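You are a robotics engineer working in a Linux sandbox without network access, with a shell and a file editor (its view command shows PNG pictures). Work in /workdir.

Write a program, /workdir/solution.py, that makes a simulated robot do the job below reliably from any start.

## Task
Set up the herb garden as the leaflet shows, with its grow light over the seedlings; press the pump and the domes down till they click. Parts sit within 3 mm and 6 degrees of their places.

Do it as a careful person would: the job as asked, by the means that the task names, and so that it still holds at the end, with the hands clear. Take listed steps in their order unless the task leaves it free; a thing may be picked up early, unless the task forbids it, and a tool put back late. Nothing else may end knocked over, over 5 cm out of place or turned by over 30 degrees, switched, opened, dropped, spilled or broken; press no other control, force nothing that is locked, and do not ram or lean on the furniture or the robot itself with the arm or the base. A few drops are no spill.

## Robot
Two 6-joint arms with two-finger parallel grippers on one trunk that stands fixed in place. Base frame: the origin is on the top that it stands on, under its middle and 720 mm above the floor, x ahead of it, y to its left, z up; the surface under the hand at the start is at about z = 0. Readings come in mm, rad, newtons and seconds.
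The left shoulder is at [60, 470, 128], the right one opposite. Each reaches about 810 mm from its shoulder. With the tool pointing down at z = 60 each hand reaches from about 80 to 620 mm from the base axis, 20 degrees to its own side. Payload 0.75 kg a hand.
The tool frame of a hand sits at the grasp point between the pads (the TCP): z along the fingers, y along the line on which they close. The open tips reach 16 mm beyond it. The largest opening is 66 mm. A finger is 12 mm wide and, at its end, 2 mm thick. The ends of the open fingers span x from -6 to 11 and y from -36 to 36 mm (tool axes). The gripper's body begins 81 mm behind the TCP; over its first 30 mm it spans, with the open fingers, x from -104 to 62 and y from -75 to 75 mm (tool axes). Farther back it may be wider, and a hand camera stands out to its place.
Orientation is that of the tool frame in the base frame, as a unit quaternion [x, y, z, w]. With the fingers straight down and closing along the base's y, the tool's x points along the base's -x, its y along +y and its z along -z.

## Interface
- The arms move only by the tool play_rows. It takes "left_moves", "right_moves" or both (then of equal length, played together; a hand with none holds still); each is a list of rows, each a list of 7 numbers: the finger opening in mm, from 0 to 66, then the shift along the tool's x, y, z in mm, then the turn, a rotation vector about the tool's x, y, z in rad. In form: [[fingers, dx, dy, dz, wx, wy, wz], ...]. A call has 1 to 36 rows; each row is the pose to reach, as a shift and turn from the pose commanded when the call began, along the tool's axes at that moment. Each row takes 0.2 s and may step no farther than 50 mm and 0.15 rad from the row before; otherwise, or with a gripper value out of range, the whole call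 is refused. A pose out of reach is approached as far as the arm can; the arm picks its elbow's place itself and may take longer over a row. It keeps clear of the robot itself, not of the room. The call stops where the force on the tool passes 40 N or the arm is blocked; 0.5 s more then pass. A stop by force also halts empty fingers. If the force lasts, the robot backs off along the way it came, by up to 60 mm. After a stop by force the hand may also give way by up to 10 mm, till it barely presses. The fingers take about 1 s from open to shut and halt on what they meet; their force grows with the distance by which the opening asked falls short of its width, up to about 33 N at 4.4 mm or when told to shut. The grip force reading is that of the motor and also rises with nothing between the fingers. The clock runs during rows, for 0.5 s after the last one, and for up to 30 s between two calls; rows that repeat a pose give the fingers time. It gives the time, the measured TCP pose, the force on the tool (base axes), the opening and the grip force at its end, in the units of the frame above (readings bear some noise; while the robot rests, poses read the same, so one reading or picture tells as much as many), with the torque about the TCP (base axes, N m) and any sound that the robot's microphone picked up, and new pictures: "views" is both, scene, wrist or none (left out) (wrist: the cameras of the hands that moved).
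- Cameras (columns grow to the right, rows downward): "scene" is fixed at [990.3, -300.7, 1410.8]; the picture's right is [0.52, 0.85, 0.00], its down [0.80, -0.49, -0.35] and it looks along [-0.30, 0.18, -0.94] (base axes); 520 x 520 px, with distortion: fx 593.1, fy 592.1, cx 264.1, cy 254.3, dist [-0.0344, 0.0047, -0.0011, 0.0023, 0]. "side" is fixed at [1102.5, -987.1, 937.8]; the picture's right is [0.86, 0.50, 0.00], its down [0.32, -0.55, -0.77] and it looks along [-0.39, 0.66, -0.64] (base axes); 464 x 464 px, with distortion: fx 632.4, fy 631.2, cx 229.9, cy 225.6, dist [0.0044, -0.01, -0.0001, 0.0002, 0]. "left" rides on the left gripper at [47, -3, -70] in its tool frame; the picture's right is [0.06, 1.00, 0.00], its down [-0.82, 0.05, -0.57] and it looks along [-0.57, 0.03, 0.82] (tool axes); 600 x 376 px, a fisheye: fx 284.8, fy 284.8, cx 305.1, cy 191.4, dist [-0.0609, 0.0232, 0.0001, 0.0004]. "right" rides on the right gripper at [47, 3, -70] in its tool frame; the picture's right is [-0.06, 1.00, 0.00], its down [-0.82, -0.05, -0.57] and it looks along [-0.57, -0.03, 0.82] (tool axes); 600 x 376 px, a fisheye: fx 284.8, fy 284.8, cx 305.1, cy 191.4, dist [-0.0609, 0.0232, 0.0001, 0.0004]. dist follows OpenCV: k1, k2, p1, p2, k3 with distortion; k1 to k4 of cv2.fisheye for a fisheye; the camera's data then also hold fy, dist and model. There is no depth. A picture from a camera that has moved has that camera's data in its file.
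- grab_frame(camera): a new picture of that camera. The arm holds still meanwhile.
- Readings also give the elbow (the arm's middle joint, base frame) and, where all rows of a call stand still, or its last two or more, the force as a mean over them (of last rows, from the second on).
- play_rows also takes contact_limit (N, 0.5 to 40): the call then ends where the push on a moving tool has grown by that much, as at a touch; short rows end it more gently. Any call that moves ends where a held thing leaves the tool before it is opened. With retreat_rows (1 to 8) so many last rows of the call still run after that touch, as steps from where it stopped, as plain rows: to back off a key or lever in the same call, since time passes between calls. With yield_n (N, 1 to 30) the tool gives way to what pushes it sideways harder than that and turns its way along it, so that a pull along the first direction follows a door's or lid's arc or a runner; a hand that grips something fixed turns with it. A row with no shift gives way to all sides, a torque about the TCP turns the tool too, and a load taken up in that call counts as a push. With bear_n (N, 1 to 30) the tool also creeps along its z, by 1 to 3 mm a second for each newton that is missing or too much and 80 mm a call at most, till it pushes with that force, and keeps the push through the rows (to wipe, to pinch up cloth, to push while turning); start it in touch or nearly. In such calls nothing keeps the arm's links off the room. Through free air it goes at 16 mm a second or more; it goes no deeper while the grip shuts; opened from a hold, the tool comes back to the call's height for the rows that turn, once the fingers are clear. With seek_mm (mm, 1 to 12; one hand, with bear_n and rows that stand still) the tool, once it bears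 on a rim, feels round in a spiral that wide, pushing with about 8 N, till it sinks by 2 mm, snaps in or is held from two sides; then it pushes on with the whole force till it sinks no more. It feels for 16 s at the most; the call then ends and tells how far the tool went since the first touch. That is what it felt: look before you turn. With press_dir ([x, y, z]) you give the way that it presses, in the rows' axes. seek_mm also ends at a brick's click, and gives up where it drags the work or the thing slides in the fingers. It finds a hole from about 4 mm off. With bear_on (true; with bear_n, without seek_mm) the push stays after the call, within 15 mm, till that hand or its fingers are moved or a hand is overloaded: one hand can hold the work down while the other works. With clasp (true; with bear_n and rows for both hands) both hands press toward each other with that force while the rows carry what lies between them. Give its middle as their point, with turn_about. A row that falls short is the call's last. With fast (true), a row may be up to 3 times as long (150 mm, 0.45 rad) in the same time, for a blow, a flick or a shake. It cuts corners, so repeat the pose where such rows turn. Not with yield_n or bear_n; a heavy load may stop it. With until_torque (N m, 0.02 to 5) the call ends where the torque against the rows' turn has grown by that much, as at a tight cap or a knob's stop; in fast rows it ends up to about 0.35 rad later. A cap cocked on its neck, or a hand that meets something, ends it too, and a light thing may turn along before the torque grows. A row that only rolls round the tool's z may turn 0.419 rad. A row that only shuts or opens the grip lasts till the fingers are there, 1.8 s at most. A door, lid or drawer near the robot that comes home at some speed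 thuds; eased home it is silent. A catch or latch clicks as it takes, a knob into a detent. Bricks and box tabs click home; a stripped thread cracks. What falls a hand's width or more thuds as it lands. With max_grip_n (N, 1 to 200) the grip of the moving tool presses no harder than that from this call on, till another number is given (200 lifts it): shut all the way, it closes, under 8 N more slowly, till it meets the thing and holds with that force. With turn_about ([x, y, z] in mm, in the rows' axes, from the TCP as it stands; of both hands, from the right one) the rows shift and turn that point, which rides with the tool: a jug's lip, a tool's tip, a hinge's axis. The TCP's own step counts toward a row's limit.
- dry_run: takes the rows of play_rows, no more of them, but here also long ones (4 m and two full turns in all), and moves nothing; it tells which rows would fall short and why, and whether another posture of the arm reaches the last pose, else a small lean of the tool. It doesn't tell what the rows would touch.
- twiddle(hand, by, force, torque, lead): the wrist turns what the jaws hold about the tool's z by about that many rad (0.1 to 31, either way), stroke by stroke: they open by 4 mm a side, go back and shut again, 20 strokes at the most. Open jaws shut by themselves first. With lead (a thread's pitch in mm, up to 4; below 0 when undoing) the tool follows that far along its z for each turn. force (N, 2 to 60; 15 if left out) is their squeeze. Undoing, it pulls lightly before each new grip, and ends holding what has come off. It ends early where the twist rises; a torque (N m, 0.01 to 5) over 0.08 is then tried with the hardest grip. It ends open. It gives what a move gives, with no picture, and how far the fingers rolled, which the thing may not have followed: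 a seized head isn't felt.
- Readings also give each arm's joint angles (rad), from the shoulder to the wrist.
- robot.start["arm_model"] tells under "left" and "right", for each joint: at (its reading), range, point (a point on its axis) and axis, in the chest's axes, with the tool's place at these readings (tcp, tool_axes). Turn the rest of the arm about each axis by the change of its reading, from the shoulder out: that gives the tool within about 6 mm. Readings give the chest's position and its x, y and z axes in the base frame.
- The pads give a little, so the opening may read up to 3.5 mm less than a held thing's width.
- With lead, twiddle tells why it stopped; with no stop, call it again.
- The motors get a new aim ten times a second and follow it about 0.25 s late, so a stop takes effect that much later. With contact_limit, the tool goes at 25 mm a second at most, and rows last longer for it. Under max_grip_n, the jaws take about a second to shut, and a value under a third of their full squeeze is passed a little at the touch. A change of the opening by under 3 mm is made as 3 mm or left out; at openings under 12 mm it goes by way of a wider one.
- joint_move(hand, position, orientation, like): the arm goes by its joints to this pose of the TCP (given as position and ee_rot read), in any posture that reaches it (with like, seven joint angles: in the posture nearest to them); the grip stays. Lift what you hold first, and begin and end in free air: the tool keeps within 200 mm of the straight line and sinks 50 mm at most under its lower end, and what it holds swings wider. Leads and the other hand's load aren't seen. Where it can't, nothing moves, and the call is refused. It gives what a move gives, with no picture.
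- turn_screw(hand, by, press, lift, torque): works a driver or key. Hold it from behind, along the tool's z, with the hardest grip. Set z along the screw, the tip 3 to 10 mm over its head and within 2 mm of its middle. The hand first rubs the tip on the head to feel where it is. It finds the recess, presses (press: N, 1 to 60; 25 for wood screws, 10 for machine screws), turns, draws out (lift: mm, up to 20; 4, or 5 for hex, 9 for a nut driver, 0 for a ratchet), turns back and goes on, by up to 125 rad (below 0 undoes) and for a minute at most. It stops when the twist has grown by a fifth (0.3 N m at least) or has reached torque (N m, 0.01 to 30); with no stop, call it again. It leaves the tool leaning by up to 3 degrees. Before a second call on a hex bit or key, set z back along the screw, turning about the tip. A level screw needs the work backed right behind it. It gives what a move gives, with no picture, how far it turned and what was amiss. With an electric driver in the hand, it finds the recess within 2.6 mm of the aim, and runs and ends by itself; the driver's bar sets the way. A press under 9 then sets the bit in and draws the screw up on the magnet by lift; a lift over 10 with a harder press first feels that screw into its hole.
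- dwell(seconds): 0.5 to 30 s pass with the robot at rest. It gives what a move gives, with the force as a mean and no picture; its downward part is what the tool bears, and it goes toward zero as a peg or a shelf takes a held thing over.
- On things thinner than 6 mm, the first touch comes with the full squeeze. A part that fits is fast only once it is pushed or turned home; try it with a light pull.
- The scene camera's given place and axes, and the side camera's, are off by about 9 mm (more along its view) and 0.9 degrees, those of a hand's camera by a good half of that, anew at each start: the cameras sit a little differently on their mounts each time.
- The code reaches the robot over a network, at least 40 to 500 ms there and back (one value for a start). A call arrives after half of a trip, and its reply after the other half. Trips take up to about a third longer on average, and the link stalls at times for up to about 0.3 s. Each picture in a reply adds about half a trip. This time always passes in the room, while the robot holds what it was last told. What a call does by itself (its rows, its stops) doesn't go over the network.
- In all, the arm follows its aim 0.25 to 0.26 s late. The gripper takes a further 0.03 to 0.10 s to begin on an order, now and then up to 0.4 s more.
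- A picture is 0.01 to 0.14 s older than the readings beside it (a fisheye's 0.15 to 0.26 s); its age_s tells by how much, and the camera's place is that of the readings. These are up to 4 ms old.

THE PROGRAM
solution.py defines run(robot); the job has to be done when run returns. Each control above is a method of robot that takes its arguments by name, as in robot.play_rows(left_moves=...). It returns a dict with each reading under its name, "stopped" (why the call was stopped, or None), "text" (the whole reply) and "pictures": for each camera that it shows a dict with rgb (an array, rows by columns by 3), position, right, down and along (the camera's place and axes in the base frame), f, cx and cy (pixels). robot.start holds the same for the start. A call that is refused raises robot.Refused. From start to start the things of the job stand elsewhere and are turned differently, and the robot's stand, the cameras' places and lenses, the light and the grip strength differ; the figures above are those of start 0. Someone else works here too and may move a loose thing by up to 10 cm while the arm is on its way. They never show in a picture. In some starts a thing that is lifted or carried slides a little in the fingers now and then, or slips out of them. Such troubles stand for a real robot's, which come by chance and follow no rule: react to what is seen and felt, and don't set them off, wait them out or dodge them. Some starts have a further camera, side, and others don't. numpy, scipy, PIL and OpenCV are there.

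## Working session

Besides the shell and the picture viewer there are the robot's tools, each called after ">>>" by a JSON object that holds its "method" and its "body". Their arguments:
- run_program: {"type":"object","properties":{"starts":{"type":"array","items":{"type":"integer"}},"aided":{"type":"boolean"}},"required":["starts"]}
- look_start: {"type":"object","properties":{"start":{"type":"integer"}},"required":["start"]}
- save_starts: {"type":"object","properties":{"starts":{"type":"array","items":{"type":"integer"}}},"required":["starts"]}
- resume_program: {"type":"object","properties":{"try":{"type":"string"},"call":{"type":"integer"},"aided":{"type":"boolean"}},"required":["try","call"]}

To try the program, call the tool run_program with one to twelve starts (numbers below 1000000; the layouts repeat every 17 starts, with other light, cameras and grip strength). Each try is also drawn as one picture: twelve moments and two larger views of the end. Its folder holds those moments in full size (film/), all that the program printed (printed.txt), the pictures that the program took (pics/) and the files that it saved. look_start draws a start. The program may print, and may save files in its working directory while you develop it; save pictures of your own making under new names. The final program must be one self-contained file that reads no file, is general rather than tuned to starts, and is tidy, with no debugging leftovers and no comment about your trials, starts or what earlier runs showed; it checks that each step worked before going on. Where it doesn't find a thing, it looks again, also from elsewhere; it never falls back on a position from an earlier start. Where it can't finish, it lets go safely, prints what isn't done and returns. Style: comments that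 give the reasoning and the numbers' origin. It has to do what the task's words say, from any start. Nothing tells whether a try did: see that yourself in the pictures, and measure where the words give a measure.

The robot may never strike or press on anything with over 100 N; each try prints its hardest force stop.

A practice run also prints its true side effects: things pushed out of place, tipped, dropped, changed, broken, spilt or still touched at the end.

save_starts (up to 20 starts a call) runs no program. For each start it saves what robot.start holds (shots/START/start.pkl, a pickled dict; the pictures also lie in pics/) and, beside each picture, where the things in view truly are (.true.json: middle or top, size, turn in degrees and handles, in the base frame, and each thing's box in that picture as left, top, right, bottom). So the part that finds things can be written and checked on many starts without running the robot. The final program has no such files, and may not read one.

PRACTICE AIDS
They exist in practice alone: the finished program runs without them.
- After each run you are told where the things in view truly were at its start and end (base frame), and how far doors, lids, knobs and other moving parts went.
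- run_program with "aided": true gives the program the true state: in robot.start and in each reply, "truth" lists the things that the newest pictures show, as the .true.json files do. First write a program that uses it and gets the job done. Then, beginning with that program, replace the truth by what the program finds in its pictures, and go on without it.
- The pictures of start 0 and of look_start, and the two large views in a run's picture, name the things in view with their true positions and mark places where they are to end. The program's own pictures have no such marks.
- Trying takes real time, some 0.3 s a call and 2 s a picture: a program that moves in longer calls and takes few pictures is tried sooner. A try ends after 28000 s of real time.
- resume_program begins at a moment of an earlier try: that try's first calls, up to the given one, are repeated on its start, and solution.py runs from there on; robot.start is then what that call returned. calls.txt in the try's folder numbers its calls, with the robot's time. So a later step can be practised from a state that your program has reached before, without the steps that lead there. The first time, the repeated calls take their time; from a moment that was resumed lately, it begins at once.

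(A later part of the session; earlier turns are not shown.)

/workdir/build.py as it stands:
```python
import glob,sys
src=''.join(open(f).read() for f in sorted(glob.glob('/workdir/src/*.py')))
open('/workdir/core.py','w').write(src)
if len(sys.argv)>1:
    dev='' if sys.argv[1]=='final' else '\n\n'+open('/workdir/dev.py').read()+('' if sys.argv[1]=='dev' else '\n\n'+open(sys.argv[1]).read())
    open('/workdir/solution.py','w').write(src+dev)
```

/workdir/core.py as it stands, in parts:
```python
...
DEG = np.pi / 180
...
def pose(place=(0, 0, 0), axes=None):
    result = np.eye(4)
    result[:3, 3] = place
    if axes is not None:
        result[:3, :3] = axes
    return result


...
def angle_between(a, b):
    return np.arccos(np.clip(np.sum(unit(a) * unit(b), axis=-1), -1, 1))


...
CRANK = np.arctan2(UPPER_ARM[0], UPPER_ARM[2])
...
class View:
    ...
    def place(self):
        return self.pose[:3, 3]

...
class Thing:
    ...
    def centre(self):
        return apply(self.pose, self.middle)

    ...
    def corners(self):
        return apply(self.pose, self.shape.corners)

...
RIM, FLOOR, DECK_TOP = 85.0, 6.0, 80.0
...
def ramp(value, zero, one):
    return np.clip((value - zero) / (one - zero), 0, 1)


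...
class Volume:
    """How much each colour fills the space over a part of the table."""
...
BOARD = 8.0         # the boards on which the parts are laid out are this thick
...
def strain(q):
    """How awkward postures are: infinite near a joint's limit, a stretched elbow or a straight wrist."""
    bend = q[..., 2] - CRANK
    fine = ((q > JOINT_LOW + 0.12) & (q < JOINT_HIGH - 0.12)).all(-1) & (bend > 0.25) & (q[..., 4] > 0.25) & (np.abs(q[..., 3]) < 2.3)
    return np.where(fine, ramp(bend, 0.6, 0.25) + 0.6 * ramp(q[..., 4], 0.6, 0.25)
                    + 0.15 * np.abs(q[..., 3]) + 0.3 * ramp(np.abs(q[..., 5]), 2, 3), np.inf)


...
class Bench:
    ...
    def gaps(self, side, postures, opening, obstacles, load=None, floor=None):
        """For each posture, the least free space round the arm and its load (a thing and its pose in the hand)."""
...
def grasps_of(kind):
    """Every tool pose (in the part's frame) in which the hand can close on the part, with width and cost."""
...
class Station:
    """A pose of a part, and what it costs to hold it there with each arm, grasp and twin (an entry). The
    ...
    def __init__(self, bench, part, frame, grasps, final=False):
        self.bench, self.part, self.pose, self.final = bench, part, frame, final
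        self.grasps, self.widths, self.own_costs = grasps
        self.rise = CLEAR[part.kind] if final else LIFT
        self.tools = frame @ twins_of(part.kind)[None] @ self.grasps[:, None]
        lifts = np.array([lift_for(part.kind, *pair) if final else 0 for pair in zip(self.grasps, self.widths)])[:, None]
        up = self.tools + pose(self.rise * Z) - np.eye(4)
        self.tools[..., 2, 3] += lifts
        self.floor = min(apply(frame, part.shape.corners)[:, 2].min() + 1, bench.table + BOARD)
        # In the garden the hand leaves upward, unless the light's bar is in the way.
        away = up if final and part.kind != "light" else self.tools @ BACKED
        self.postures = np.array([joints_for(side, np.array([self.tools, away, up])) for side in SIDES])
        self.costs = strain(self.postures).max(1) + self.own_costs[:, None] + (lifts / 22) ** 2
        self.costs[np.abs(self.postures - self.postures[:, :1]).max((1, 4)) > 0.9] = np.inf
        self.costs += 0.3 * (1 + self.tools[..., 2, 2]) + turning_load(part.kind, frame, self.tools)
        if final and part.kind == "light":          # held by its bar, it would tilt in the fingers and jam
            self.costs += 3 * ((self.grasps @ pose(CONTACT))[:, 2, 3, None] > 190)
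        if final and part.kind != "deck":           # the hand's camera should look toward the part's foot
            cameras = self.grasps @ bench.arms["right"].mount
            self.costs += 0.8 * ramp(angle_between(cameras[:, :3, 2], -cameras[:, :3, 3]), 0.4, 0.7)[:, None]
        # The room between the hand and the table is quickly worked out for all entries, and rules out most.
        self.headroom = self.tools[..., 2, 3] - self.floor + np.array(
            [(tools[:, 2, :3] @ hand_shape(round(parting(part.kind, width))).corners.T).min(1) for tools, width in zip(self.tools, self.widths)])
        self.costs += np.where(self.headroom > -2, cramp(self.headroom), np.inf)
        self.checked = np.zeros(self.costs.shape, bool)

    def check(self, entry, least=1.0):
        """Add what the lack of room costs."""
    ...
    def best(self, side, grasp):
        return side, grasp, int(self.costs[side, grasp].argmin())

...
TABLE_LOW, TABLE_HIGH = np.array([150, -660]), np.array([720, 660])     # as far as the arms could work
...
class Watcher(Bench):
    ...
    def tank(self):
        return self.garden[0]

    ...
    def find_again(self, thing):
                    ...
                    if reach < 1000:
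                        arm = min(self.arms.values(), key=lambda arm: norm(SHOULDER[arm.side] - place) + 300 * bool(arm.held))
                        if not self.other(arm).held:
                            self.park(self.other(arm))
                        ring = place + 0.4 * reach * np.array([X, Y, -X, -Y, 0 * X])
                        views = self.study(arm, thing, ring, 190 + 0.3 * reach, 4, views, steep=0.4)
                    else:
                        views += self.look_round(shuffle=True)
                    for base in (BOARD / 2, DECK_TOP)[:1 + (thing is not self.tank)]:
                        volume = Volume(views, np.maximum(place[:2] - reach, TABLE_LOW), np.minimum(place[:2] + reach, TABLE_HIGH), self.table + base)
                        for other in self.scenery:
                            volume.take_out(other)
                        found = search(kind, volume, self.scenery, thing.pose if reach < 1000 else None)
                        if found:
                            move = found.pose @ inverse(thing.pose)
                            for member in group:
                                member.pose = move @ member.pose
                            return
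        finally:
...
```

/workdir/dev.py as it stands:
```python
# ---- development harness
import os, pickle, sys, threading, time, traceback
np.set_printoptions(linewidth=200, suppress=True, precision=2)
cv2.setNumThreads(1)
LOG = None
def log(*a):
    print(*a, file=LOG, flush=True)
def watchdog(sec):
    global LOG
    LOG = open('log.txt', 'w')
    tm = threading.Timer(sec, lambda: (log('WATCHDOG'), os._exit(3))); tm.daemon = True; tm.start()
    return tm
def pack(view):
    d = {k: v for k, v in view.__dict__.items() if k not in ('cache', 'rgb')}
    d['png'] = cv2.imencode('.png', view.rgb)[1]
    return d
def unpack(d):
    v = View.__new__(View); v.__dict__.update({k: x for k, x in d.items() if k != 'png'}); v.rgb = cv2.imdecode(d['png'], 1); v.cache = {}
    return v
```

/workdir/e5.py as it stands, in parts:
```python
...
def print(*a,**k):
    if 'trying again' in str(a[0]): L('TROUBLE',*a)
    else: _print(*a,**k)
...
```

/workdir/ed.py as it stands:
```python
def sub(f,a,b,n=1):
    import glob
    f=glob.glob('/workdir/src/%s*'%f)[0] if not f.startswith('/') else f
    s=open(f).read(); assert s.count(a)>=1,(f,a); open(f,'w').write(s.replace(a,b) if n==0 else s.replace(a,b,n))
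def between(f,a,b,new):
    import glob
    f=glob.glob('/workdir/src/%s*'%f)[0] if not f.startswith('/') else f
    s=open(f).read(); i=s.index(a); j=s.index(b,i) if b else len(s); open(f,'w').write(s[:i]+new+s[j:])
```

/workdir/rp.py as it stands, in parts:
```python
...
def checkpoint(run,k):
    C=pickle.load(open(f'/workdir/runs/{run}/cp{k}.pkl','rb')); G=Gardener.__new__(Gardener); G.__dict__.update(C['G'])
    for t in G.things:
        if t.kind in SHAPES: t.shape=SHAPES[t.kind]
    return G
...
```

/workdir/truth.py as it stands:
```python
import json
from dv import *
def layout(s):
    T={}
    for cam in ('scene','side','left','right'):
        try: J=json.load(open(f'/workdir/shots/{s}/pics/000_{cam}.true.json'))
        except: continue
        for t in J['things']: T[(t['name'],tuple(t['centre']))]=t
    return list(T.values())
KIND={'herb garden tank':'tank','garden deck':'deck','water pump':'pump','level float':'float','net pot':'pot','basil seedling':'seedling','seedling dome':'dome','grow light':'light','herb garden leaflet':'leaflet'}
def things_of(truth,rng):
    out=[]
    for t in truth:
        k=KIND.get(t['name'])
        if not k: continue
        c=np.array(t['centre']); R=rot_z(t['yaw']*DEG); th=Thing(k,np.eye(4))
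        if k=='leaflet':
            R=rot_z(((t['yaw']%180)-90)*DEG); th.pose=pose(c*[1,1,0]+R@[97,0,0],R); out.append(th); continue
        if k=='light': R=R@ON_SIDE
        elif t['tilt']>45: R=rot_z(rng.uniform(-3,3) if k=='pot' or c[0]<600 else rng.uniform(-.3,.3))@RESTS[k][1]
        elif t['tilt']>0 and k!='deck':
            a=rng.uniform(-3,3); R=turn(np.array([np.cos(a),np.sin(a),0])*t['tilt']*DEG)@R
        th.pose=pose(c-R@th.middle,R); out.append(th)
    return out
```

>>> {"method": "run_program", "body": {"starts": [2000,2001,2002,2003,2004,2005,2006]}}

```text
start 2000: the program ran to its end; ended at 1638 s after 806 calls; force stops 0; side effects: none; picture: runs/022_start2000/film.png
truly, at the start (base frame, mm): herb garden tank middle [500.0, 18.0, 43.0], turned 96.0 degrees; level float middle [575.0, -248.0, 61.0], turned 102.0 degrees; garden deck middle [406.0, -335.0, 26.0], turned 102.0 degrees; net pot middle [638.0, -476.0, 23.0], turned -123.0 degrees; basil seedling middle [632.0, 247.0, 38.0], turned 121.0 degrees; net pot middle [563.0, -329.0, 36.0], turned 176.0 degrees; basil seedling middle [543.0, 334.0, 46.0], turned 90.0 degrees; net pot middle [492.0, -232.0, 36.0], turned -118.0 degrees; basil seedling middle [543.0, 406.0, 46.0], turned 90.0 degrees; grow light middle [457.0, 311.0, 17.0], turned 90.0 degrees; water pump middle [562.0, -186.0, 24.0], turned -49.0 degrees; seedling dome middle [623.0, 374.0, 36.0], turned 42.0 degrees; seedling dome middle [418.0, 337.0, 39.0], turned 90.0 degrees; seedling dome middle [463.0, 411.0, 39.0], turned 90.0 degrees; seedling board middle [468.0, 311.0, 4.0], turned 90.0 degrees; herb garden leaflet middle [163.0, 63.0, 133.0], turned 92.0 degrees
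truly, at the end (base frame, mm): herb garden tank middle [499.0, 18.0, 43.0], turned 95.0 degrees; level float middle [522.0, 137.0, 59.0], turned 153.0 degrees; garden deck middle [497.0, 33.0, 87.0], turned 95.0 degrees; net pot middle [490.0, 102.0, 68.0], turned 1.0 degrees; basil seedling middle [503.0, -34.0, 82.0], turned 136.0 degrees; net pot middle [502.0, -35.0, 68.0], turned -163.0 degrees; basil seedling middle [496.0, 34.0, 82.0], turned 74.0 degrees; net pot middle [496.0, 33.0, 68.0], turned 172.0 degrees; basil seedling middle [490.0, 101.0, 82.0], turned 60.0 degrees; grow light middle [501.0, 3.0, 135.0], turned 95.0 degrees; water pump middle [498.0, 32.0, 22.0], turned -85.0 degrees; seedling dome middle [496.0, 33.0, 114.0], turned 2.0 degrees; seedling dome middle [502.0, -35.0, 114.0], turned -130.0 degrees; seedling dome middle [490.0, 102.0, 114.0], turned 68.0 degrees; seedling board middle [468.0, 311.0, 4.0], turned 90.0 degrees; deck board middle [480.0, -319.0, 8.0], turned 102.0 degrees
DONE []
['floa 168', 'pump 129', 'deck 122', 'pot 83', 'pot 70', 'pot 69', 'seed 91', 'seed 107', 'seed 70', 'dome 90', 'dome 87', 'dome 96', 'ligh 292']

start 2001: the program ran to its end; ended at 1579 s after 836 calls; force stops 0; side effects: none; picture: runs/022_start2001/film.png
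truly, at the start (base frame, mm): herb garden tank middle [464.0, -20.0, 43.0], turned 93.0 degrees; level float middle [583.0, -312.0, 61.0], turned 91.0 degrees; garden deck middle [365.0, -469.0, 21.0], turned 94.0 degrees; net pot middle [372.0, -268.0, 36.0], turned 15.0 degrees; basil seedling middle [599.0, 151.0, 46.0], turned -105.0 degrees; net pot middle [464.0, -263.0, 36.0], turned 171.0 degrees; basil seedling middle [659.0, 357.0, 19.0], turned 83.0 degrees; net pot middle [559.0, -233.0, 36.0], turned 110.0 degrees; basil seedling middle [557.0, 368.0, 46.0], turned 85.0 degrees; grow light middle [462.0, 282.0, 17.0], turned 85.0 degrees; water pump middle [596.0, -478.0, 24.0], turned 78.0 degrees; seedling dome middle [464.0, 235.0, 39.0], turned 85.0 degrees; seedling dome middle [426.0, 312.0, 39.0], turned 85.0 degrees; seedling dome middle [624.0, 252.0, 36.0], turned -62.0 degrees; seedling board middle [473.0, 282.0, 4.0], turned 85.0 degrees; herb garden leaflet middle [174.0, -105.0, 133.0], turned 91.0 degrees
truly, at the end (base frame, mm): herb garden tank middle [462.0, -21.0, 43.0], turned 93.0 degrees; level float middle [489.0, 98.0, 59.0], turned -178.0 degrees; garden deck middle [461.0, -8.0, 87.0], turned 93.0 degrees; net pot middle [466.0, -77.0, 68.0], turned 35.0 degrees; basil seedling middle [461.0, -7.0, 82.0], turned -119.0 degrees; net pot middle [461.0, -7.0, 68.0], turned -139.0 degrees; basil seedling middle [467.0, -76.0, 82.0], turned -170.0 degrees; net pot middle [456.0, 61.0, 68.0], turned 91.0 degrees; basil seedling middle [457.0, 61.0, 82.0], turned 52.0 degrees; grow light middle [463.0, -36.0, 135.0], turned 93.0 degrees; water pump middle [462.0, -7.0, 22.0], turned 93.0 degrees; seedling dome middle [466.0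, -77.0, 114.0], turned 147.0 degrees; seedling dome middle [456.0, 61.0, 114.0], turned 70.0 degrees; seedling dome middle [461.0, -7.0, 114.0], turned -104.0 degrees; deck board middle [476.0, -363.0, 8.0], turned 91.0 degrees; seedling board middle [473.0, 282.0, 4.0], turned 85.0 degrees
DONE []
['floa 168', 'pump 88', 'deck 199', 'pot 78', 'pot 72', 'pot 70', 'seed 136', 'seed 80', 'seed 71', 'dome 92', 'dome 81', 'dome 97', 'ligh 194']

start 2002: the program ran to its end; ended at 1599 s after 839 calls; force stops 0; side effects: none; picture: runs/022_start2002/film.png
truly, at the start (base frame, mm): herb garden tank middle [497.0, 36.0, 43.0], turned 93.0 degrees; level float middle [602.0, -220.0, 61.0], turned 93.0 degrees; garden deck middle [375.0, -331.0, 23.0], turned -49.0 degrees; net pot middle [582.0, -458.0, 23.0], turned -9.0 degrees; basil seedling middle [660.0, 318.0, 19.0], turned 71.0 degrees; net pot middle [620.0, -149.0, 36.0], turned -30.0 degrees; basil seedling middle [550.0, 362.0, 46.0], turned 90.0 degrees; net pot middle [544.0, -210.0, 36.0], turned -163.0 degrees; basil seedling middle [631.0, 216.0, 38.0], turned -149.0 degrees; grow light middle [464.0, 339.0, 17.0], turned 90.0 degrees; water pump middle [577.0, -312.0, 24.0], turned 117.0 degrees; seedling dome middle [470.0, 292.0, 39.0], turned 90.0 degrees; seedling dome middle [425.0, 366.0, 39.0], turned 90.0 degrees; seedling dome middle [470.0, 440.0, 39.0], turned 90.0 degrees; herb garden leaflet middle [170.0, 94.0, 133.0], turned 94.0 degrees; seedling board middle [475.0, 340.0, 4.0], turned 90.0 degrees
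truly, at the end (base frame, mm): herb garden tank middle [497.0, 37.0, 43.0], turned 93.0 degrees; level float middle [523.0, 154.0, 59.0], turned 156.0 degrees; garden deck middle [497.0, 50.0, 87.0], turned 93.0 degrees; net pot middle [493.0, 117.0, 68.0], turned 107.0 degrees; basil seedling middle [500.0, -17.0, 82.0], turned 38.0 degrees; net pot middle [497.0, 50.0, 68.0], turned -17.0 degrees; basil seedling middle [493.0, 117.0, 82.0], turned 50.0 degrees; net pot middle [500.0, -18.0, 68.0], turned -120.0 degrees; basil seedling middle [498.0, 49.0, 82.0], turned -173.0 degrees; grow light middle [498.0, 22.0, 135.0], turned 93.0 degrees; water pump middle [496.0, 51.0, 22.0], turned 94.0 degrees; seedling dome middle [500.0, -18.0, 114.0], turned 167.0 degrees; seedling dome middle [497.0, 50.0, 114.0], turned -96.0 degrees; seedling dome middle [493.0, 117.0, 114.0], turned 60.0 degrees; seedling board middle [475.0, 340.0, 4.0], turned 90.0 degrees; deck board middle [497.0, -275.0, 8.0], turned 93.0 degrees
DONE []
['floa 152', 'pump 124', 'deck 153', 'pot 83', 'pot 58', 'pot 60', 'seed 128', 'seed 83', 'seed 125', 'dome 86', 'dome 131', 'dome 82', 'ligh 180']

start 2003: the program ran to its end; ended at 1502 s after 781 calls; force stops 0; side effects: none; picture: runs/022_start2003/film.png
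truly, at the start (base frame, mm): herb garden tank middle [492.0, 68.0, 43.0], turned 92.0 degrees; level float middle [567.0, -209.0, 61.0], turned 95.0 degrees; garden deck middle [322.0, -316.0, 23.0], turned 163.0 degrees; net pot middle [582.0, -369.0, 36.0], turned 34.0 degrees; basil seedling middle [613.0, 279.0, 46.0], turned -146.0 degrees; net pot middle [571.0, -76.0, 23.0], turned -169.0 degrees; basil seedling middle [550.0, 412.0, 46.0], turned 90.0 degrees; net pot middle [474.0, -137.0, 36.0], turned -169.0 degrees; basil seedling middle [550.0, 484.0, 46.0], turned 90.0 degrees; grow light middle [464.0, 389.0, 17.0], turned 90.0 degrees; water pump middle [619.0, -209.0, 20.0], turned 169.0 degrees; seedling dome middle [470.0, 342.0, 39.0], turned 90.0 degrees; seedling dome middle [425.0, 416.0, 39.0], turned 90.0 degrees; seedling dome middle [633.0, 473.0, 35.0], turned 180.0 degrees; seedling board middle [475.0, 390.0, 4.0], turned 90.0 degrees; herb garden leaflet middle [186.0, 20.0, 133.0], turned 90.0 degrees
truly, at the end (base frame, mm): herb garden tank middle [491.0, 68.0, 43.0], turned 92.0 degrees; level float middle [520.0, 187.0, 59.0], turned -84.0 degrees; garden deck middle [491.0, 82.0, 87.0], turned 92.0 degrees; net pot middle [492.0, 14.0, 68.0], turned 60.0 degrees; basil seedling middle [493.0, 14.0, 82.0], turned 171.0 degrees; net pot middle [488.0, 150.0, 68.0], turned 24.0 degrees; basil seedling middle [492.0, 81.0, 82.0], turned 55.0 degrees; net pot middle [491.0, 81.0, 68.0], turned 118.0 degrees; basil seedling middle [489.0, 149.0, 82.0], turned 44.0 degrees; grow light middle [492.0, 53.0, 135.0], turned 92.0 degrees; water pump middle [491.0, 82.0, 22.0], turned -88.0 degrees; seedling dome middle [492.0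, 14.0, 114.0], turned -115.0 degrees; seedling dome middle [491.0, 81.0, 114.0], turned 76.0 degrees; seedling dome middle [488.0, 150.0, 114.0], turned 136.0 degrees; seedling board middle [475.0, 390.0, 4.0], turned 90.0 degrees; deck board middle [464.0, -267.0, 8.0], turned 95.0 degrees
DONE []
['floa 147', 'pump 127', 'deck 150', 'pot 144', 'pot 81', 'pot 68', 'seed 73', 'seed 67', 'seed 70', 'dome 93', 'dome 80', 'dome 80', 'ligh 168']

start 2004: the program ran to its end; ended at 1300 s after 650 calls; force stops 0; side effects: hg dome1 on the floor; picture: runs/022_start2004/film.png
truly, at the start (base frame, mm): herb garden tank middle [494.0, -20.0, 43.0], turned 101.0 degrees; level float middle [613.0, -288.0, 61.0], turned 86.0 degrees; garden deck middle [350.0, -373.0, 23.0], turned 170.0 degrees; net pot middle [396.0, -254.0, 36.0], turned -18.0 degrees; basil seedling middle [545.0, 302.0, 46.0], turned 99.0 degrees; net pot middle [614.0, -526.0, 23.0], turned 35.0 degrees; basil seedling middle [624.0, 334.0, 38.0], turned 32.0 degrees; net pot middle [593.0, -227.0, 36.0], turned 107.0 degrees; basil seedling middle [626.0, 410.0, 38.0], turned 35.0 degrees; grow light middle [452.0, 338.0, 17.0], turned 99.0 degrees; water pump middle [535.0, -366.0, 24.0], turned 174.0 degrees; seedling dome middle [466.0, 292.0, 39.0], turned 99.0 degrees; seedling dome middle [410.0, 358.0, 39.0], turned 99.0 degrees; seedling dome middle [442.0, 438.0, 39.0], turned 99.0 degrees; herb garden leaflet middle [180.0, -10.0, 133.0], turned 90.0 degrees; seedling board middle [463.0, 340.0, 4.0], turned 99.0 degrees
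truly, at the end (base frame, mm): herb garden tank middle [493.0, -21.0, 43.0], turned 101.0 degrees; level float middle [504.0, 101.0, 59.0], turned 29.0 degrees; garden deck middle [491.0, -8.0, 87.0], turned 101.0 degrees; net pot middle [503.0, -74.0, 68.0], turned -5.0 degrees; basil seedling middle [505.0, -74.0, 82.0], turned 130.0 degrees; net pot middle [480.0, 58.0, 68.0], turned -153.0 degrees; basil seedling middle [491.0, -8.0, 82.0], turned 13.0 degrees; net pot middle [491.0, -7.0, 68.0], turned 121.0 degrees; basil seedling middle [481.0, 57.0, 82.0], turned -1.0 degrees; grow light middle [452.0, 338.0, 17.0], turned 99.0 degrees; water pump middle [491.0, -7.0, 22.0], turned -79.0 degrees; seedling dome middle [503.0, -74.0, 114.0], turned -9.0 degrees; seedling dome middle [752.0, 167.0, -694.0], turned -94.0 degrees; seedling dome middle [442.0, 438.0, 39.0], turned 99.0 degrees; seedling board middle [463.0, 340.0, 4.0], turned 99.0 degrees; deck board middle [502.0, -331.0, 8.0], turned 86.0 degrees
END Lost("can't find the dome again")
['floa 106', 'pump 87', 'deck 145', 'pot 72', 'pot 63', 'pot 57', 'seed 73', 'seed 67', 'seed 68', 'dome 113', 'dome FAIL']

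start 2005: the program ran to its end; ended at 1391 s after 735 calls; force stops 0; side effects: none; picture: runs/022_start2005/film.png
truly, at the start (base frame, mm): herb garden tank middle [501.0, 31.0, 43.0], turned -98.0 degrees; level float middle [605.0, -234.0, 61.0], turned 86.0 degrees; garden deck middle [419.0, -273.0, 26.0], turned 86.0 degrees; net pot middle [529.0, -202.0, 36.0], turned 151.0 degrees; basil seedling middle [620.0, 418.0, 38.0], turned -114.0 degrees; net pot middle [530.0, -280.0, 36.0], turned 86.0 degrees; basil seedling middle [649.0, 492.0, 19.0], turned -64.0 degrees; net pot middle [618.0, -308.0, 36.0], turned 178.0 degrees; basil seedling middle [629.0, 263.0, 38.0], turned -156.0 degrees; grow light middle [445.0, 384.0, 17.0], turned 83.0 degrees; water pump middle [617.0, -383.0, 24.0], turned 75.0 degrees; seedling dome middle [445.0, 336.0, 39.0], turned 83.0 degrees; seedling dome middle [410.0, 415.0, 39.0], turned 83.0 degrees; seedling dome middle [463.0, 483.0, 39.0], turned 83.0 degrees; seedling board middle [456.0, 383.0, 4.0], turned 83.0 degrees; herb garden leaflet middle [161.0, -22.0, 133.0], turned 90.0 degrees
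truly, at the end (base frame, mm): herb garden tank middle [501.0, 31.0, 43.0], turned -98.0 degrees; level float middle [451.0, -80.0, 59.0], turned 139.0 degrees; garden deck middle [499.0, 18.0, 87.0], turned -98.0 degrees; net pot middle [507.0, 85.0, 68.0], turned -155.0 degrees; basil seedling middle [509.0, 85.0, 82.0], turned -156.0 degrees; net pot middle [498.0, 18.0, 68.0], turned 9.0 degrees; basil seedling middle [488.0, -50.0, 82.0], turned 80.0 degrees; net pot middle [489.0, -50.0, 68.0], turned -155.0 degrees; basil seedling middle [499.0, 19.0, 82.0], turned 158.0 degrees; grow light middle [503.0, 45.0, 135.0], turned -98.0 degrees; water pump middle [499.0, 17.0, 22.0], turned 82.0 degrees; seedling dome middle [489.0, -50.0, 114.0], turned -152.0 degrees; seedling dome middle [498.0, 18.0, 114.0], turned 120.0 degrees; seedling dome middle [507.0, 85.0, 114.0], turned 62.0 degrees; seedling board middle [456.0, 383.0, 4.0], turned 83.0 degrees; deck board middle [494.0, -278.0, 8.0], turned 86.0 degrees
DONE []
['floa 109', 'pump 91', 'deck 149', 'pot 64', 'pot 68', 'pot 69', 'seed 141', 'seed 73', 'seed 75', 'dome 85', 'dome 86', 'dome 80', 'ligh 146']

start 2006: the program ran to its end; ended at 1685 s after 870 calls; force stops 0; side effects: none; picture: runs/022_start2006/film.png
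truly, at the start (base frame, mm): herb garden tank middle [465.0, -40.0, 43.0], turned 94.0 degrees; level float middle [570.0, -290.0, 61.0], turned 90.0 degrees; garden deck middle [387.0, -341.0, 26.0], turned 90.0 degrees; net pot middle [498.0, -330.0, 36.0], turned -78.0 degrees; basil seedling middle [647.0, 292.0, 19.0], turned -87.0 degrees; net pot middle [633.0, -505.0, 23.0], turned -127.0 degrees; basil seedling middle [543.0, 308.0, 46.0], turned 89.0 degrees; net pot middle [495.0, -522.0, 23.0], turned 164.0 degrees; basil seedling middle [626.0, 424.0, 38.0], turned -1.0 degrees; grow light middle [456.0, 287.0, 17.0], turned 89.0 degrees; water pump middle [576.0, -405.0, 24.0], turned 178.0 degrees; seedling dome middle [461.0, 240.0, 39.0], turned 89.0 degrees; seedling dome middle [612.0, 142.0, 35.0], turned -75.0 degrees; seedling dome middle [465.0, 388.0, 39.0], turned 89.0 degrees; herb garden leaflet middle [157.0, -96.0, 133.0], turned 91.0 degrees; seedling board middle [467.0, 287.0, 4.0], turned 89.0 degrees
truly, at the end (base frame, mm): herb garden tank middle [463.0, -42.0, 43.0], turned 95.0 degrees; level float middle [487.0, 77.0, 59.0], turned 78.0 degrees; garden deck middle [463.0, -29.0, 87.0], turned 95.0 degrees; net pot middle [468.0, -97.0, 68.0], turned -45.0 degrees; basil seedling middle [470.0, -96.0, 82.0], turned 31.0 degrees; net pot middle [463.0, -29.0, 68.0], turned -64.0 degrees; basil seedling middle [462.0, -27.0, 82.0], turned 89.0 degrees; net pot middle [456.0, 38.0, 68.0], turned -41.0 degrees; basil seedling middle [456.0, 39.0, 82.0], turned -44.0 degrees; grow light middle [464.0, -57.0, 135.0], turned 95.0 degrees; water pump middle [462.0, -28.0, 22.0], turned -85.0 degrees; seedling dome middle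 [463.0, -29.0, 114.0], turned 121.0 degrees; seedling dome middle [468.0, -97.0, 114.0], turned -53.0 degrees; seedling dome middle [456.0, 38.0, 114.0], turned 48.0 degrees; deck board middle [462.0, -341.0, 8.0], turned 90.0 degrees; seedling board middle [467.0, 287.0, 4.0], turned 89.0 degrees
DONE []
['floa 127', 'pump 82', 'deck 126', 'pot 77', 'pot 67', 'pot 64', 'seed 137', 'seed 80', 'seed 75', 'dome 86', 'dome 355', 'dome 75', 'ligh 174']
```

```bash
cd /workdir; grep TROUBLE runs/022*/log.txt | cut -c1-160; awk '/step 11/{f=1} f' runs/022_start2004/log.txt | cut -c1-200 | head -60
```

```text
runs/022_start2000/log.txt: 449  929 TROUBLE the seedling was not where it had been; trying again
runs/022_start2002/log.txt: 521 1024 TROUBLE stopped in row 6 (left hand): the held thing left the tool; the commanded pose is now the measured one; trying agai
runs/022_start2004/log.txt: 478  924 TROUBLE the fingers missed the dome; trying again
runs/022_start2004/log.txt: 541 1037 TROUBLE stopped in row 7 (left hand): the held thing left the tool; the commanded pose is now the measured one; trying agai
runs/022_start2006/log.txt: 584 1132 TROUBLE a place is out of the arm's reach; trying again
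runs/022_start2006/log.txt: 585 1133 TROUBLE the dome can't go in as it is held; trying again
runs/022_start2006/log.txt: 615 1200 TROUBLE the dome can't go in as it is held; trying again
runs/022_start2006/log.txt: 666 1292 TROUBLE a place is out of the arm's reach; trying again
runs/022_start2006/log.txt: 667 1293 TROUBLE the dome can't go in as it is held; trying again
 524 1003 ######## step 11 dome cpu 52
 524 1003 =plan [L [[ 7.4 -2.  65.3] 13.60] None]
 524 1003 lift L dome[418.5 354.   38.8] [[ 7.4 -2.  65.3] 13.60]
 529 1014   fit#136 [527, 529] dome 0.50[0.5 0.6] d[-2.6 -0.6  0.4] r[0.8 0.3 0. ]
 531 1020   fit#137 [527, 529, 531] dome 0.55[0.5 0.6 0.7] d[0.4 0.6 0.2] r[ 1.1  1.2 -0.2]
 537 1028  =grip opening 12.4 lean 31 camup 0.5 at [ 0. -0. 58.]
 539 1030  fit#138 [539] dome 0.73[0.8] d[-0.5  0.3  1.5] r[0.2 0.8 0. ]
 539 1030 insert L [ 0.  0. 83.]
 541 1037    REPLY stopped in row 7 (left hand): the held thing left the tool; the commanded pose is now the measured one ['heard: thud', 'stopped in row 7 (left hand): the held thing left the tool; t
 541 1037  !! insert Stopped('stopped in row 7 (left hand): the held thing left the tool; the commanded pose is now the measured one')
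 541 1037 TROUBLE stopped in row 7 (left hand): the held thing left the tool; the commanded pose is now the measured one; trying again
 541 1037 recover dome[505.5  72.7 187.1] [ 0.  0. 83.] False
 542 1038    REPLY None ['heard: thud']
 543 1039  find_again dome[505.4  72.7 187. ]
 552 1059   search dome None
 552 1059   search dome [424. 204. 113.] 0.42 up -0.06
 552 1059 =plan [R [[-8.8 -5.1 66.2] 13.60] None]
 552 1059 lift R dome[424.4 203.6 113.1] [[-8.8 -5.1 66.2] 13.60]
 557 1074  fit#139 [555, 557] tank 0.68[0.9 0.7] d[0.3 2.6 0.6] r[ 0.1 -0.1  0. ]
 562 1090   fit#140 [560, 562] dome 0.08[0.2 0.1] d[-2.4 -0.9  0.1] r[ 0.2 -0.   0.5]
 564 1093   fit#141 [560, 562, 564] dome 0.12[0.2 0.1 0.2] d[-2.5 -3.3 -2.6] r[ 0.2 -0.3  0.5]
 564 1093   find_again dome[424.4 203.6 113.1]
 573 1114    search dome None
 573 1114    search dome None
 582 1138    search dome None
 582 1138    search dome None
 650 1300    search dome None
 650 1300    search dome None
 650 1300    !! find_again Lost("can't find the dome again")
 650 1300   !! grip Lost("can't find the dome again")
 650 1300  !! lift Lost("can't find the dome again")
Traceback (most recent call last):
  File "solution.py", line 2616, in run
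    G.work(); G.withdraw(); print('DONE',G.undone())
    ~~~~~~^^
  File "solution.py", line 2431, in work
    self.install(kind, pose(x * X + LEVEL[kind] * Z))
    ~~~~~~~~~~~~^^^^^^^^^^^^^^^^^^^^^^^^^^^^^^^^^^^^^
  File "solution.py", line 2590, in install
    try: _install(self,kind,seat); STATE.setdefault('res',[]).append('%s %.0f'%(kind[:4],STATE['t']-t0))
         ~~~~~~~~^^^^^^^^^^^^^^^^
  File "solution.py", line 2404, in install
    self.lift(arm, part, grasp)
    ~~~~~~~~~^^^^^^^^^^^^^^^^^^
  File "solution.py", line 2513, in g
    try: r=f(self,*a,**k)
           ~^^^^^^^^^^^^^
  File "solution.py", line 2366, in lift
    self.grip(arm, part, *grasp)
    ~~~~~~~~~^^^^^^^^^^^^^^^^^^^
  File "solution.py", line 2513, in g
    try: r=f(self,*a,**k)
           ~^^^^^^^^^^^^^
  File "solution.py", line 1995, in grip
    views = self.inspect(arm, part)
  File "solution.py", line 1893, in inspect
    self.find_again(thing)
    ~~~~~~~~~~~~~~~^^^^^^^
  File "solution.py", line 2513, in g
    try: r=f(self,*a,**k)
```

```bash
cd /workdir && awk '/step 11/{f=1} /step 12/{f=0} f' runs/022_start2006/log.txt | grep -v "fit#" | cut -c1-150 | head -120
```

```text
 560 1078 ######## step 11 dome cpu 52
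 560 1078 =plan [L [[ 6.6  3.8 65.3] 13.60] None]
 560 1078 lift L dome[469.1 233.3  37.6] [[ 6.6  3.8 65.3] 13.60]
 572 1104  =grip opening 12.1 lean 29 camup 0.5 at [ 0.  0. 58.]
 574 1106 insert L [ 0.  0. 83.]
 578 1126  =watch 1
 580 1126  =sight off [ 3.4  1.8 77.8] tilt [-0.3  0.7  0.4] w 12.1 slip [0.  0.7 2.2]
 583 1129  =sight off [-4.6 -0.7 55.2] tilt [-1.7  4.1 -0.2] w 12.1 slip [ 2.6 -2.3  2.3]
 584 1132  !! insert Unreachable("a place is out of the arm's reach")
 584 1132 TROUBLE a place is out of the arm's reach; trying again
 584 1132 recover dome[471.2 -38.5 153.3] [ 0.  0. 83.] False
 585 1133 insert L [ 0.  0. 83.]
 585 1133  !! insert Misfit("the dome can't go in as it is held")
 585 1133 TROUBLE the dome can't go in as it is held; trying again
 585 1133 recover dome[471.3 -37.9 153.7] [ 0.  0. 83.] True
 587 1141  set_down L
 596 1161   =lower False [ 1.4 -0.1  9.6]
 599 1165 =plan [L [[-2.  -7.4 65.3] 13.60] None]
 599 1165 lift L dome[471.9 233.4  42.3] [[-2.  -7.4 65.3] 13.60]
 613 1198  =grip opening 12.4 lean 30 camup 0.5 at [-0. -0. 58.]
 615 1200 insert L [ 0.  0. 83.]
 615 1200  !! insert Misfit("the dome can't go in as it is held")
 615 1200 TROUBLE the dome can't go in as it is held; trying again
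 615 1200 recover dome[471.4 234.9  62.7] [ 0.  0. 83.] True
 616 1201  set_down L
 625 1218   =lower False [0.1 0.8 6.9]
 628 1223 =plan [L [[ 3.8 -6.6 65.3] 13.60] None]
 628 1223 lift L dome[471.4 234.3  40.6] [[ 3.8 -6.6 65.3] 13.60]
 641 1246  =grip opening 12.1 lean 29 camup 0.5 at [ 0. -0. 58.]
 643 1248 insert L [ 0.  0. 83.]
 646 1267  =watch 1
 648 1267  =sight off [-1.9  0.9 83.9] tilt [5.7 2.5 0.1] w 12.1 slip [ 1.7 -1.1  2.5]
 651 1270  =sight off [ 1.5  1.1 47.7] tilt [0.3 0.3 0.2] w 12.1 slip [ 1.9 -1.   2.8]
 655 1277  enter L [ 0.  0. 83.] [[ 1.3  0.3  1.5 -1.   1.2  1.2]] 12
 658 1280   =sight off [-2.   4.2 18.9] tilt [ 2.6  1.6 -0.1] w 12.1 slip [ 3.8 -3.   1.2]
 665 1288   =sight off [ 1.9 -0.3 19.7] tilt [ 0.5 -0.8  0.6] w 12.1 slip [ 3.  -3.6  0.2]
 665 1288   !! enter Unreachable("a place is out of the arm's reach")
 666 1292  !! insert Unreachable("a place is out of the arm's reach")
 666 1292 TROUBLE a place is out of the arm's reach; trying again
 666 1292 recover dome[470.6 -37.9 157.8] [ 0.  0. 83.] False
 667 1293 insert L [ 0.  0. 83.]
 667 1293  !! insert Misfit("the dome can't go in as it is held")
 667 1293 TROUBLE the dome can't go in as it is held; trying again
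 667 1293 recover dome[470.2 -37.  153.2] [ 0.  0. 83.] True
 669 1300  set_down L
 679 1321   =lower False [-2.4 -1.3  6.7]
 682 1326 =plan [L [[-2.6  9.9 66.2] 13.60] None]
 682 1326 lift L dome[468.  232.6  39.8] [[-2.6  9.9 66.2] 13.60]
 698 1360  =grip opening 11.8 lean 40 camup 0.6 at [-1.  2. 60.]
 700 1361 insert L [ 0.  0. 83.]
 703 1375  =watch 1
 705 1375  =sight off [ 2.4 -1.4 82.4] tilt [-0.9 -0.3 -0.5] w 12.1 slip [ 1.2 -0.7 -1.1]
 708 1378  =sight off [-2.  -2.3 47.1] tilt [ 0.7  0.4 -0.1] w 12.1 slip [ 0.2 -0.2  0.4]
 712 1385  enter L [ 0.  0. 83.] [[ 1.   0.1  2.1 -2.2  0.5  0.1]] 12
 715 1387   =sight off [-0.   0.3 20.7] tilt [0.3 0.4 0.1] w 12.1 slip [-0.4 -0.2  0.2]
 718 1393   tap [-0.4  1.   2.4]
 718 1393   =reached 7.5
 719 1394    =lower False [-0.   0.9 10.3]
 720 1396   =press_home False h 7.2
 723 1397   =sight off [-0.2 -2.9 18.6] tilt [-1.9 -0.2 -0.2] w 11.8 slip [ 1.  -1.6  0.2]
 728 1406   tap [ 0.5  0.3 -2.5]
 728 1406   =reached 2.6
 729 1407    =lower False [ 1.9 -1.4  6.1]
 730 1409    =push -7.0 [462.3 -28.1 151.1] F[-7.0, 9.9, 1.2]
 731 1410    =push -12.0 [462.9 -28.2 151.1] F[6.1, -9.4, 14.7]
 732 1412    =push -16.0 [462.5 -28.3 151.1] F[-3.2, 3.8, 11.4]
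 733 1413       REPLY None ['heard: snap']
 733 1413    =push -20.0 [462.1 -28.  150.4] F[-4.8, 6.3, 14.3]
 734 1414   =press_home True h -0.1
 742 1432 =sits True off [ 0.7 -0.  -0.7] tilt [ 0.1 -0.7 -0.1] 
```

```bash
cd /workdir && python3 build.py && cat > /tmp/c.py <<'E'
from rp import *
G=checkpoint('022_start2006',11)
part=[t for t in G.things if t.kind=='dome' and abs(t.centre[1]-233)<15][0]
seat=pose(83*Z); grasps=grasps_of('dome')
start,end=Station(G,part,part.pose,grasps),Station(G,part,G.tank.pose@seat,grasps,final=True)
rows=[]
for g in range(len(grasps[0])):
    out=[]
    for st in (start,end):
        for _ in range(25):
            e=st.best(0,g)
            if st.checked[e] or np.isinf(st.costs[e]): break
            st.check(e)
        out.append((st.costs[e],(st.postures[0,:,g,e[2],2]-CRANK).round(2),st.postures[0,0,g,e[2],3:5].round(2)))
    rows.append((out[0][0]+out[1][0],round(angle_between(grasps[0][g][:3,2],-Z)/DEG),round(grasps[0][g][2,0],1),grasps[2][g].round(2),out))
for r in sorted(rows,key=lambda r:r[0])[:14]: print('%.2f'%r[0],r[1:4],*['%.2f %s %s |'%o for o in r[4]])
E
./py /tmp/c.py; grep -B12 -A12 TROUBLE runs/022_start2002/log.txt | grep -v fit# | cut -c1-170
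```

```text
1.43 (30, np.float64(0.5), np.float64(0.14)) 0.24 [0.92 0.77 0.87] [-0.41  1.66] | 1.19 [0.59 0.35 0.35] [0.13 1.11] |
1.49 (38, np.float64(0.6), np.float64(0.53)) 0.67 [0.82 0.63 0.77] [-0.5   1.78] | 0.83 [0.79 0.64 0.64] [-0.31  0.92] |
1.59 (30, np.float64(-0.5), np.float64(0.14)) 0.25 [1.22 1.15 1.18] [0.52 1.35] | 1.34 [0.55 0.28 0.28] [-0.04  1.12] |
1.65 (38, np.float64(-0.6), np.float64(0.53)) 0.69 [1.2  1.12 1.16] [0.63 1.41] | 0.96 [0.82 0.67 0.67] [-0.07  0.85] |
1.68 (45, np.float64(0.7), np.float64(0.62)) 0.81 [0.97 0.85 0.94] [-0.67  1.67] | 0.86 [0.81 0.67 0.67] [-0.64  0.95] |
1.95 (53, np.float64(0.8), np.float64(0.73)) 0.97 [0.93 0.79 0.9 ] [-0.76  1.75] | 0.98 [0.95 0.85 0.85] [-0.86  0.83] |
2.03 (45, np.float64(-0.7), np.float64(0.62)) 0.83 [1.39 1.35 1.36] [0.83 1.25] | 1.20 [1.01 0.9  0.9 ] [-0.12  0.61] |
2.04 (30, np.float64(0.5), np.float64(0.45)) 0.55 [0.91 0.76 0.86] [-0.41  1.67] | 1.49 [0.59 0.35 0.35] [0.13 1.12] |
2.21 (30, np.float64(-0.5), np.float64(0.45)) 0.57 [1.21 1.14 1.17] [0.51 1.35] | 1.64 [0.55 0.28 0.28] [-0.04  1.13] |
2.31 (60, np.float64(0.9), np.float64(0.86)) 1.14 [0.88 0.72 0.86] [-0.86  1.83] | 1.17 [0.77 0.67 0.67] [-1.06  1.1 ] |
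2.56 (53, np.float64(-0.8), np.float64(0.73)) 1.02 [1.16 1.08 1.14] [0.83 1.54] | 1.55 [1.04 0.94 0.94] [0.8  0.67] |
3.05 (60, np.float64(-0.9), np.float64(0.86)) 1.20 [0.89 0.73 0.87] [-0.86  1.83] | 1.84 [0.75 0.64 0.64] [-1.05  1.1 ] |
3.56 (68, np.float64(-0.9), np.float64(1.01)) 1.40 [0.84 0.67 0.83] [-0.95  1.91] | 2.16 [1.03 0.96 0.96] [1.33 0.9 ] |
5.58 (38, np.float64(-0.6), np.float64(2.21)) 2.38 [1.41 1.38 1.39] [0.73 1.13] | 3.19 [0.89 0.78 0.78] [-0.08  0.75] |
 506  992 =sits True off [-0.5 -0.7  0.7] tilt [ 0.5 -0.5  0. ] 
 506  992 ######## step 9 seedling cpu 51
 506  992 =plan [L [[-0.2  0.  58.3] 38.20] None]
 506  992 lift L seedling[559.2 359.8  44.2] [[-0.2  0.  58.3] 38.20]
 518 1019  =grip opening 36.8 lean 15 camup -0.3 at [-0. -0. 48.]
 520 1021 insert L [68.  0. 43.]
 521 1024    REPLY stopped in row 6 (left hand): the held thing left the tool; the commanded pose is now the measured one ['stopped in row 6 (left hand): the held thing l
 521 1024  !! insert Stopped('stopped in row 6 (left hand): the held thing left the tool; the commanded pose is now the measured one')
 521 1024 TROUBLE stopped in row 6 (left hand): the held thing left the tool; the commanded pose is now the measured one; trying again
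 521 1024 recover seedling[536.8 175.9 166.7] [68.  0. 43.] False
 523 1027  find_again seedling[537.  176.2 166.9]
 531 1041   search seedling [596. 296.  26.] 0.94 up 0.18
 531 1041 =plan [L [[-10.2   0.   49.5] 38.20] None]
 531 1041 lift L seedling[596.3 295.9  26.1] [[-10.2   0.   49.5] 38.20]
 547 1073  =grip opening 37.0 lean 14 camup -0.2 at [ 0.  0. 48.]
 549 1075 insert L [68.  0. 43.]
 551 1085  =watch 1
```

```bash
cd /workdir && python3 - <<'E'
from ed import *
sub('70','''        if final and part.kind == "light":          # held''','''        if final:                                   # a part that sits askew in the hand takes some 20 mm more reach
            self.costs += ramp(np.nan_to_num(self.postures[..., 2].min(1)) - CRANK, 0.6, 0.3)
        if final and part.kind == "light":          # held''')
sub('80','''                    for base in (BOARD / 2, DECK_TOP)[:1 + (thing is not self.tank)]:
                        volume = Volume(views, np.maximum(place[:2] - reach, TABLE_LOW), np.minimum(place[:2] + reach, TABLE_HIGH), self.table + base)
''','''                    spaces = [(np.maximum(place[:2] - reach, TABLE_LOW), np.minimum(place[:2] + reach, TABLE_HIGH), BOARD / 2)]
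                    if thing is not self.tank:      # it may also lie on the garden
                        spaces.append((self.tank.corners.min(0)[:2] - 40, self.tank.corners.max(0)[:2] + 40, DECK_TOP))
                    for low, high, base in spaces:
                        volume = Volume(views, low, high, self.table + base)
''')
E
python3 build.py; awk 'length>150' core.py; awk '$1>=466 && $1<=490' runs/022_start2004/log.txt | cut -c1-170;  awk '/step 13/{f=1} f' runs/022_start2000/log.txt | grep -v "fit#" | cut -c1-150 | head -50
```

```text
        costs.append(strain(postures[-1]).max(1) + load + 0.06 * np.nan_to_num(travel) + np.array([station.costs[entry] for entry in entries])[:, None])
            if min(bench.gaps(side, ways_in, 0, obstacles + [part], floor=floor).min(), bench.gaps(side, way_on, 0, obstacles, floor=floor).min()) > 1:
 469  903   fit#121 [466, 469] dome 0.64[0.6 0.7] d[ 0.3  0.  -0.6] r[-1.1 -0.2  0.2]
 472  915   fit#122 [466, 469, 472] dome 0.66[0.6 0.7 0.7] d[ 0.2  0.2 -0.3] r[-1.3 -0.1  0.2]
 478  924   !! grip Trouble('the fingers missed the dome')
 478  924  !! lift Trouble('the fingers missed the dome')
 478  924 TROUBLE the fingers missed the dome; trying again
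 478  924 recover dome[472.9 286.9  38.7] [-68.   0.  83.] False
 478  924 =plan [L [[ -6.1 -10.6  63.2] 13.60] None]
 478  924 lift L dome[472.9 286.9  38.7] [[ -6.1 -10.6  63.2] 13.60]
 483  932   fit#123 [481, 483] dome 0.64[0.6 0.7] d[-8.4 -8.4  0.4] r[-1.3 -0.5  0.1]
 486  940   fit#124 [481, 483, 486] dome 0.67[0.6 0.7 0.8] d[-0.1 -0.8 -0.4] r[-1.5 -0.6  0.4]
 490  947  =grip opening 12.2 lean 52 camup 0.8 at [-1. -2. 59.]
 667 1342 ######## step 13 light cpu 66
 667 1342 =plan [L [[ 57.5 -11.5 205. ] ?] [[629.   17.3 362. ] [[  0.    6.4 145.8] ?]]]
 667 1342 lift L light[452.4 314.3  15.2] [[ 57.5 -11.5 205. ] ?]
 686 1390  =grip opening 15.3 lean 0 camup 0.0 at [ 60.  -2. 205.]
 688 1392 hand_over L [629.   17.3 362. ] [  0.    6.4 145.8] ?
 701 1423  =grip opening 17.1 lean 74 camup 0.1 at [  0.  -3. 143.]
 705 1431 insert R [-138.5    0.    29.5]
 710 1456  =watch 2
 714 1463  =sight off [  1.9  10.6 125.2] tilt [4.3 0.5 0.3] w 17.1 slip [-2.7 -0.   0. ]
 719 1473  =sight off [-0.3 -5.2 73.6] tilt [-1.6 -0.4 -0.6] w 17.1 slip [0.3 0.5 0.3]
 726 1485  =sight off [-0.2 -1.  61.6] tilt [-0.1 -0.3 -0.1] w 17.1 slip [0.4 1.6 0.2]
 729 1490  enter R [-138.5    0.    29.5] [[-1.1  0.5  1.7  2.   0.5 -0.4] [-1.2  0.3  1.9  2.3  0.6  1.6]] 55.50
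 734 1498   =sight off [ 1.2  1.3 61. ] tilt [ 0.6 -0.2  0.3] w 17.1 slip [-1.3  2.3 -0.2]
 738 1506   tap [ 0.2 -0.1  3. ]
 742 1512    =sight off [-1.5 -2.  51.8] tilt [-0.6  0.6 -0.1] w 17.1 slip [0.1 0.8 0.2]
 742 1512   =reached 52.0
 745 1519    =lower False [ 0.6  0.  32.6]
 749 1525     =sight off [-1.  -2.2 29.4] tilt [-0.4  0.3  0.1] w 17.1 slip [-0.5  0.4  0.8]
 749 1525    =reached 29.5
 750 1528    =push -5.0 [ 509.1 -100.4  206.3] F[0.7, -3.3, 0.3]
 751 1530    =lower False [ 1.5  0.1 29. ]
 755 1536     =sight off [-0.2 -1.8 24.8] tilt [-0.1  0.1  0.1] w 17.1 slip [-1.2  0.8  0.6]
 755 1536    =reached 24.9
 756 1540    =push -8.0 [ 509.4 -100.3  202.2] F[4.6, 0.5, 4.4]
 757 1541    =lower False [ 1.3  0.  24.1]
 761 1548     =sight off [-0.1 -1.5 20.2] tilt [0.1 0.  0.3] w 17.1 slip [-2.2  0.5  0.6]
 761 1548    =reached 20.2
 762 1551    =push -8.0 [ 509.7 -100.4  197.1] F[3.1, -0.2, 2.9]
 766 1557     =sight off [ 0.  -1.8 19.9] tilt [ 0.  -0.1  0.1] w 17.1 slip [-1.8  0.6  0.7]
 766 1557    =reached 19.9
 767 1560   =press_home False h 19.6
 772 1569   =sight off [ 1.   0.7 60.4] tilt [ 0.1 -0.3 -0. ] w 17.1 slip [-1.7  1.4  0.5]
 775 1575   tap [0.6 0.2 1.4]
 779 1581    =sight off [-0.5 -2.  49.9] tilt [-0.3  0.4 -0.3] w 17.1 slip [-0.8  0.5  0.6]
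 779 1581   =reached 50.0
 784 1591    =lower False [ 1.4  0.3 14.4]
 788 1597     =sight off [ 1.3 -2.8 11. ] tilt [-0.6 -0.4  1.1] w 17.1 slip [-1.2  2.1  1.1]
 788 1597    =reached 11.1
 789 1600    =push -5.0 [ 507.8 -101.9  187.6] F[-3.5, -7.7, 0.7]
 791 1604    =lower True [0.9 0.1 2.8]
 795 1610     =sight off [-0.5 -1.8 -1.6] tilt [ 0.2  0.3 -0.5] w 17.1 slip [-1.3  1.1  0.8]
 795 1610    =reached -1.5
 796 1613   =press_home True h -1.6
 805 1634 =sits True off [-0.8 -0.5 -0.5] tilt [0.4 0.5 0.4] 
 806 1638 cpu 90.799411445
```

```bash
cd /workdir && python3 - <<'E'
from ed import *
sub('70','''        costs.append(strain(postures[-1]).max(1) + load + 0.06 * np.nan_to_num(travel) + np.array([station.costs[entry] for entry in entries])[:, None])
''','''        own = np.array([station.costs[entry] for entry in entries])
        costs.append(strain(postures[-1]).max(1) + load + 0.06 * np.nan_to_num(travel) + own[:, None])
''')
sub('70','''            if min(bench.gaps(side, ways_in, 0, obstacles + [part], floor=floor).min(), bench.gaps(side, way_on, 0, obstacles, floor=floor).min()) > 1:
''','''            if all(bench.gaps(side, way, 0, things, floor=floor).min() > 1 for way, things in ((ways_in, obstacles + [part]), (way_on, obstacles))):
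''')
E
python3 build.py; awk 'length>150' core.py; (timeout 560 python3 mock.py 0 1 2 3 4 5 6 7 8 2>&1 | tail -20 > /tmp/m1.out) & (timeout 560 python3 mock.py 9 10 11 12 13 14 15 16 2>&1 | tail -20 > /tmp/m2.out); wait; cat /tmp/m1.out /tmp/m2.out
```

```text
0 done in 14 calls 529 pics 179 t 828 cpu 21
1 done in 14 calls 593 pics 191 t 957 cpu 23
2 done in 14 calls 595 pics 191 t 929 cpu 24
3 done in 14 calls 646 pics 201 t 1070 cpu 38
4 done in 14 calls 635 pics 200 t 1038 cpu 28
5 done in 14 calls 633 pics 201 t 985 cpu 23
6 done in 14 calls 661 pics 206 t 1054 cpu 27
7 done in 14 calls 666 pics 206 t 1081 cpu 31
8 done in 14 calls 666 pics 206 t 1118 cpu 41
9 done in 14 calls 585 pics 193 t 926 cpu 24
10 done in 14 calls 632 pics 201 t 980 cpu 23
11 done in 14 calls 598 pics 191 t 954 cpu 21
12 done in 14 calls 603 pics 193 t 1011 cpu 22
13 done in 14 calls 629 pics 201 t 955 cpu 23
14 done in 14 calls 626 pics 200 t 982 cpu 24
15 done in 14 calls 531 pics 179 t 856 cpu 17
16 done in 14 calls 547 pics 177 t 906 cpu 23
```

```bash
cd /workdir && python3 build.py e5.py
```

```text
(no output)
```

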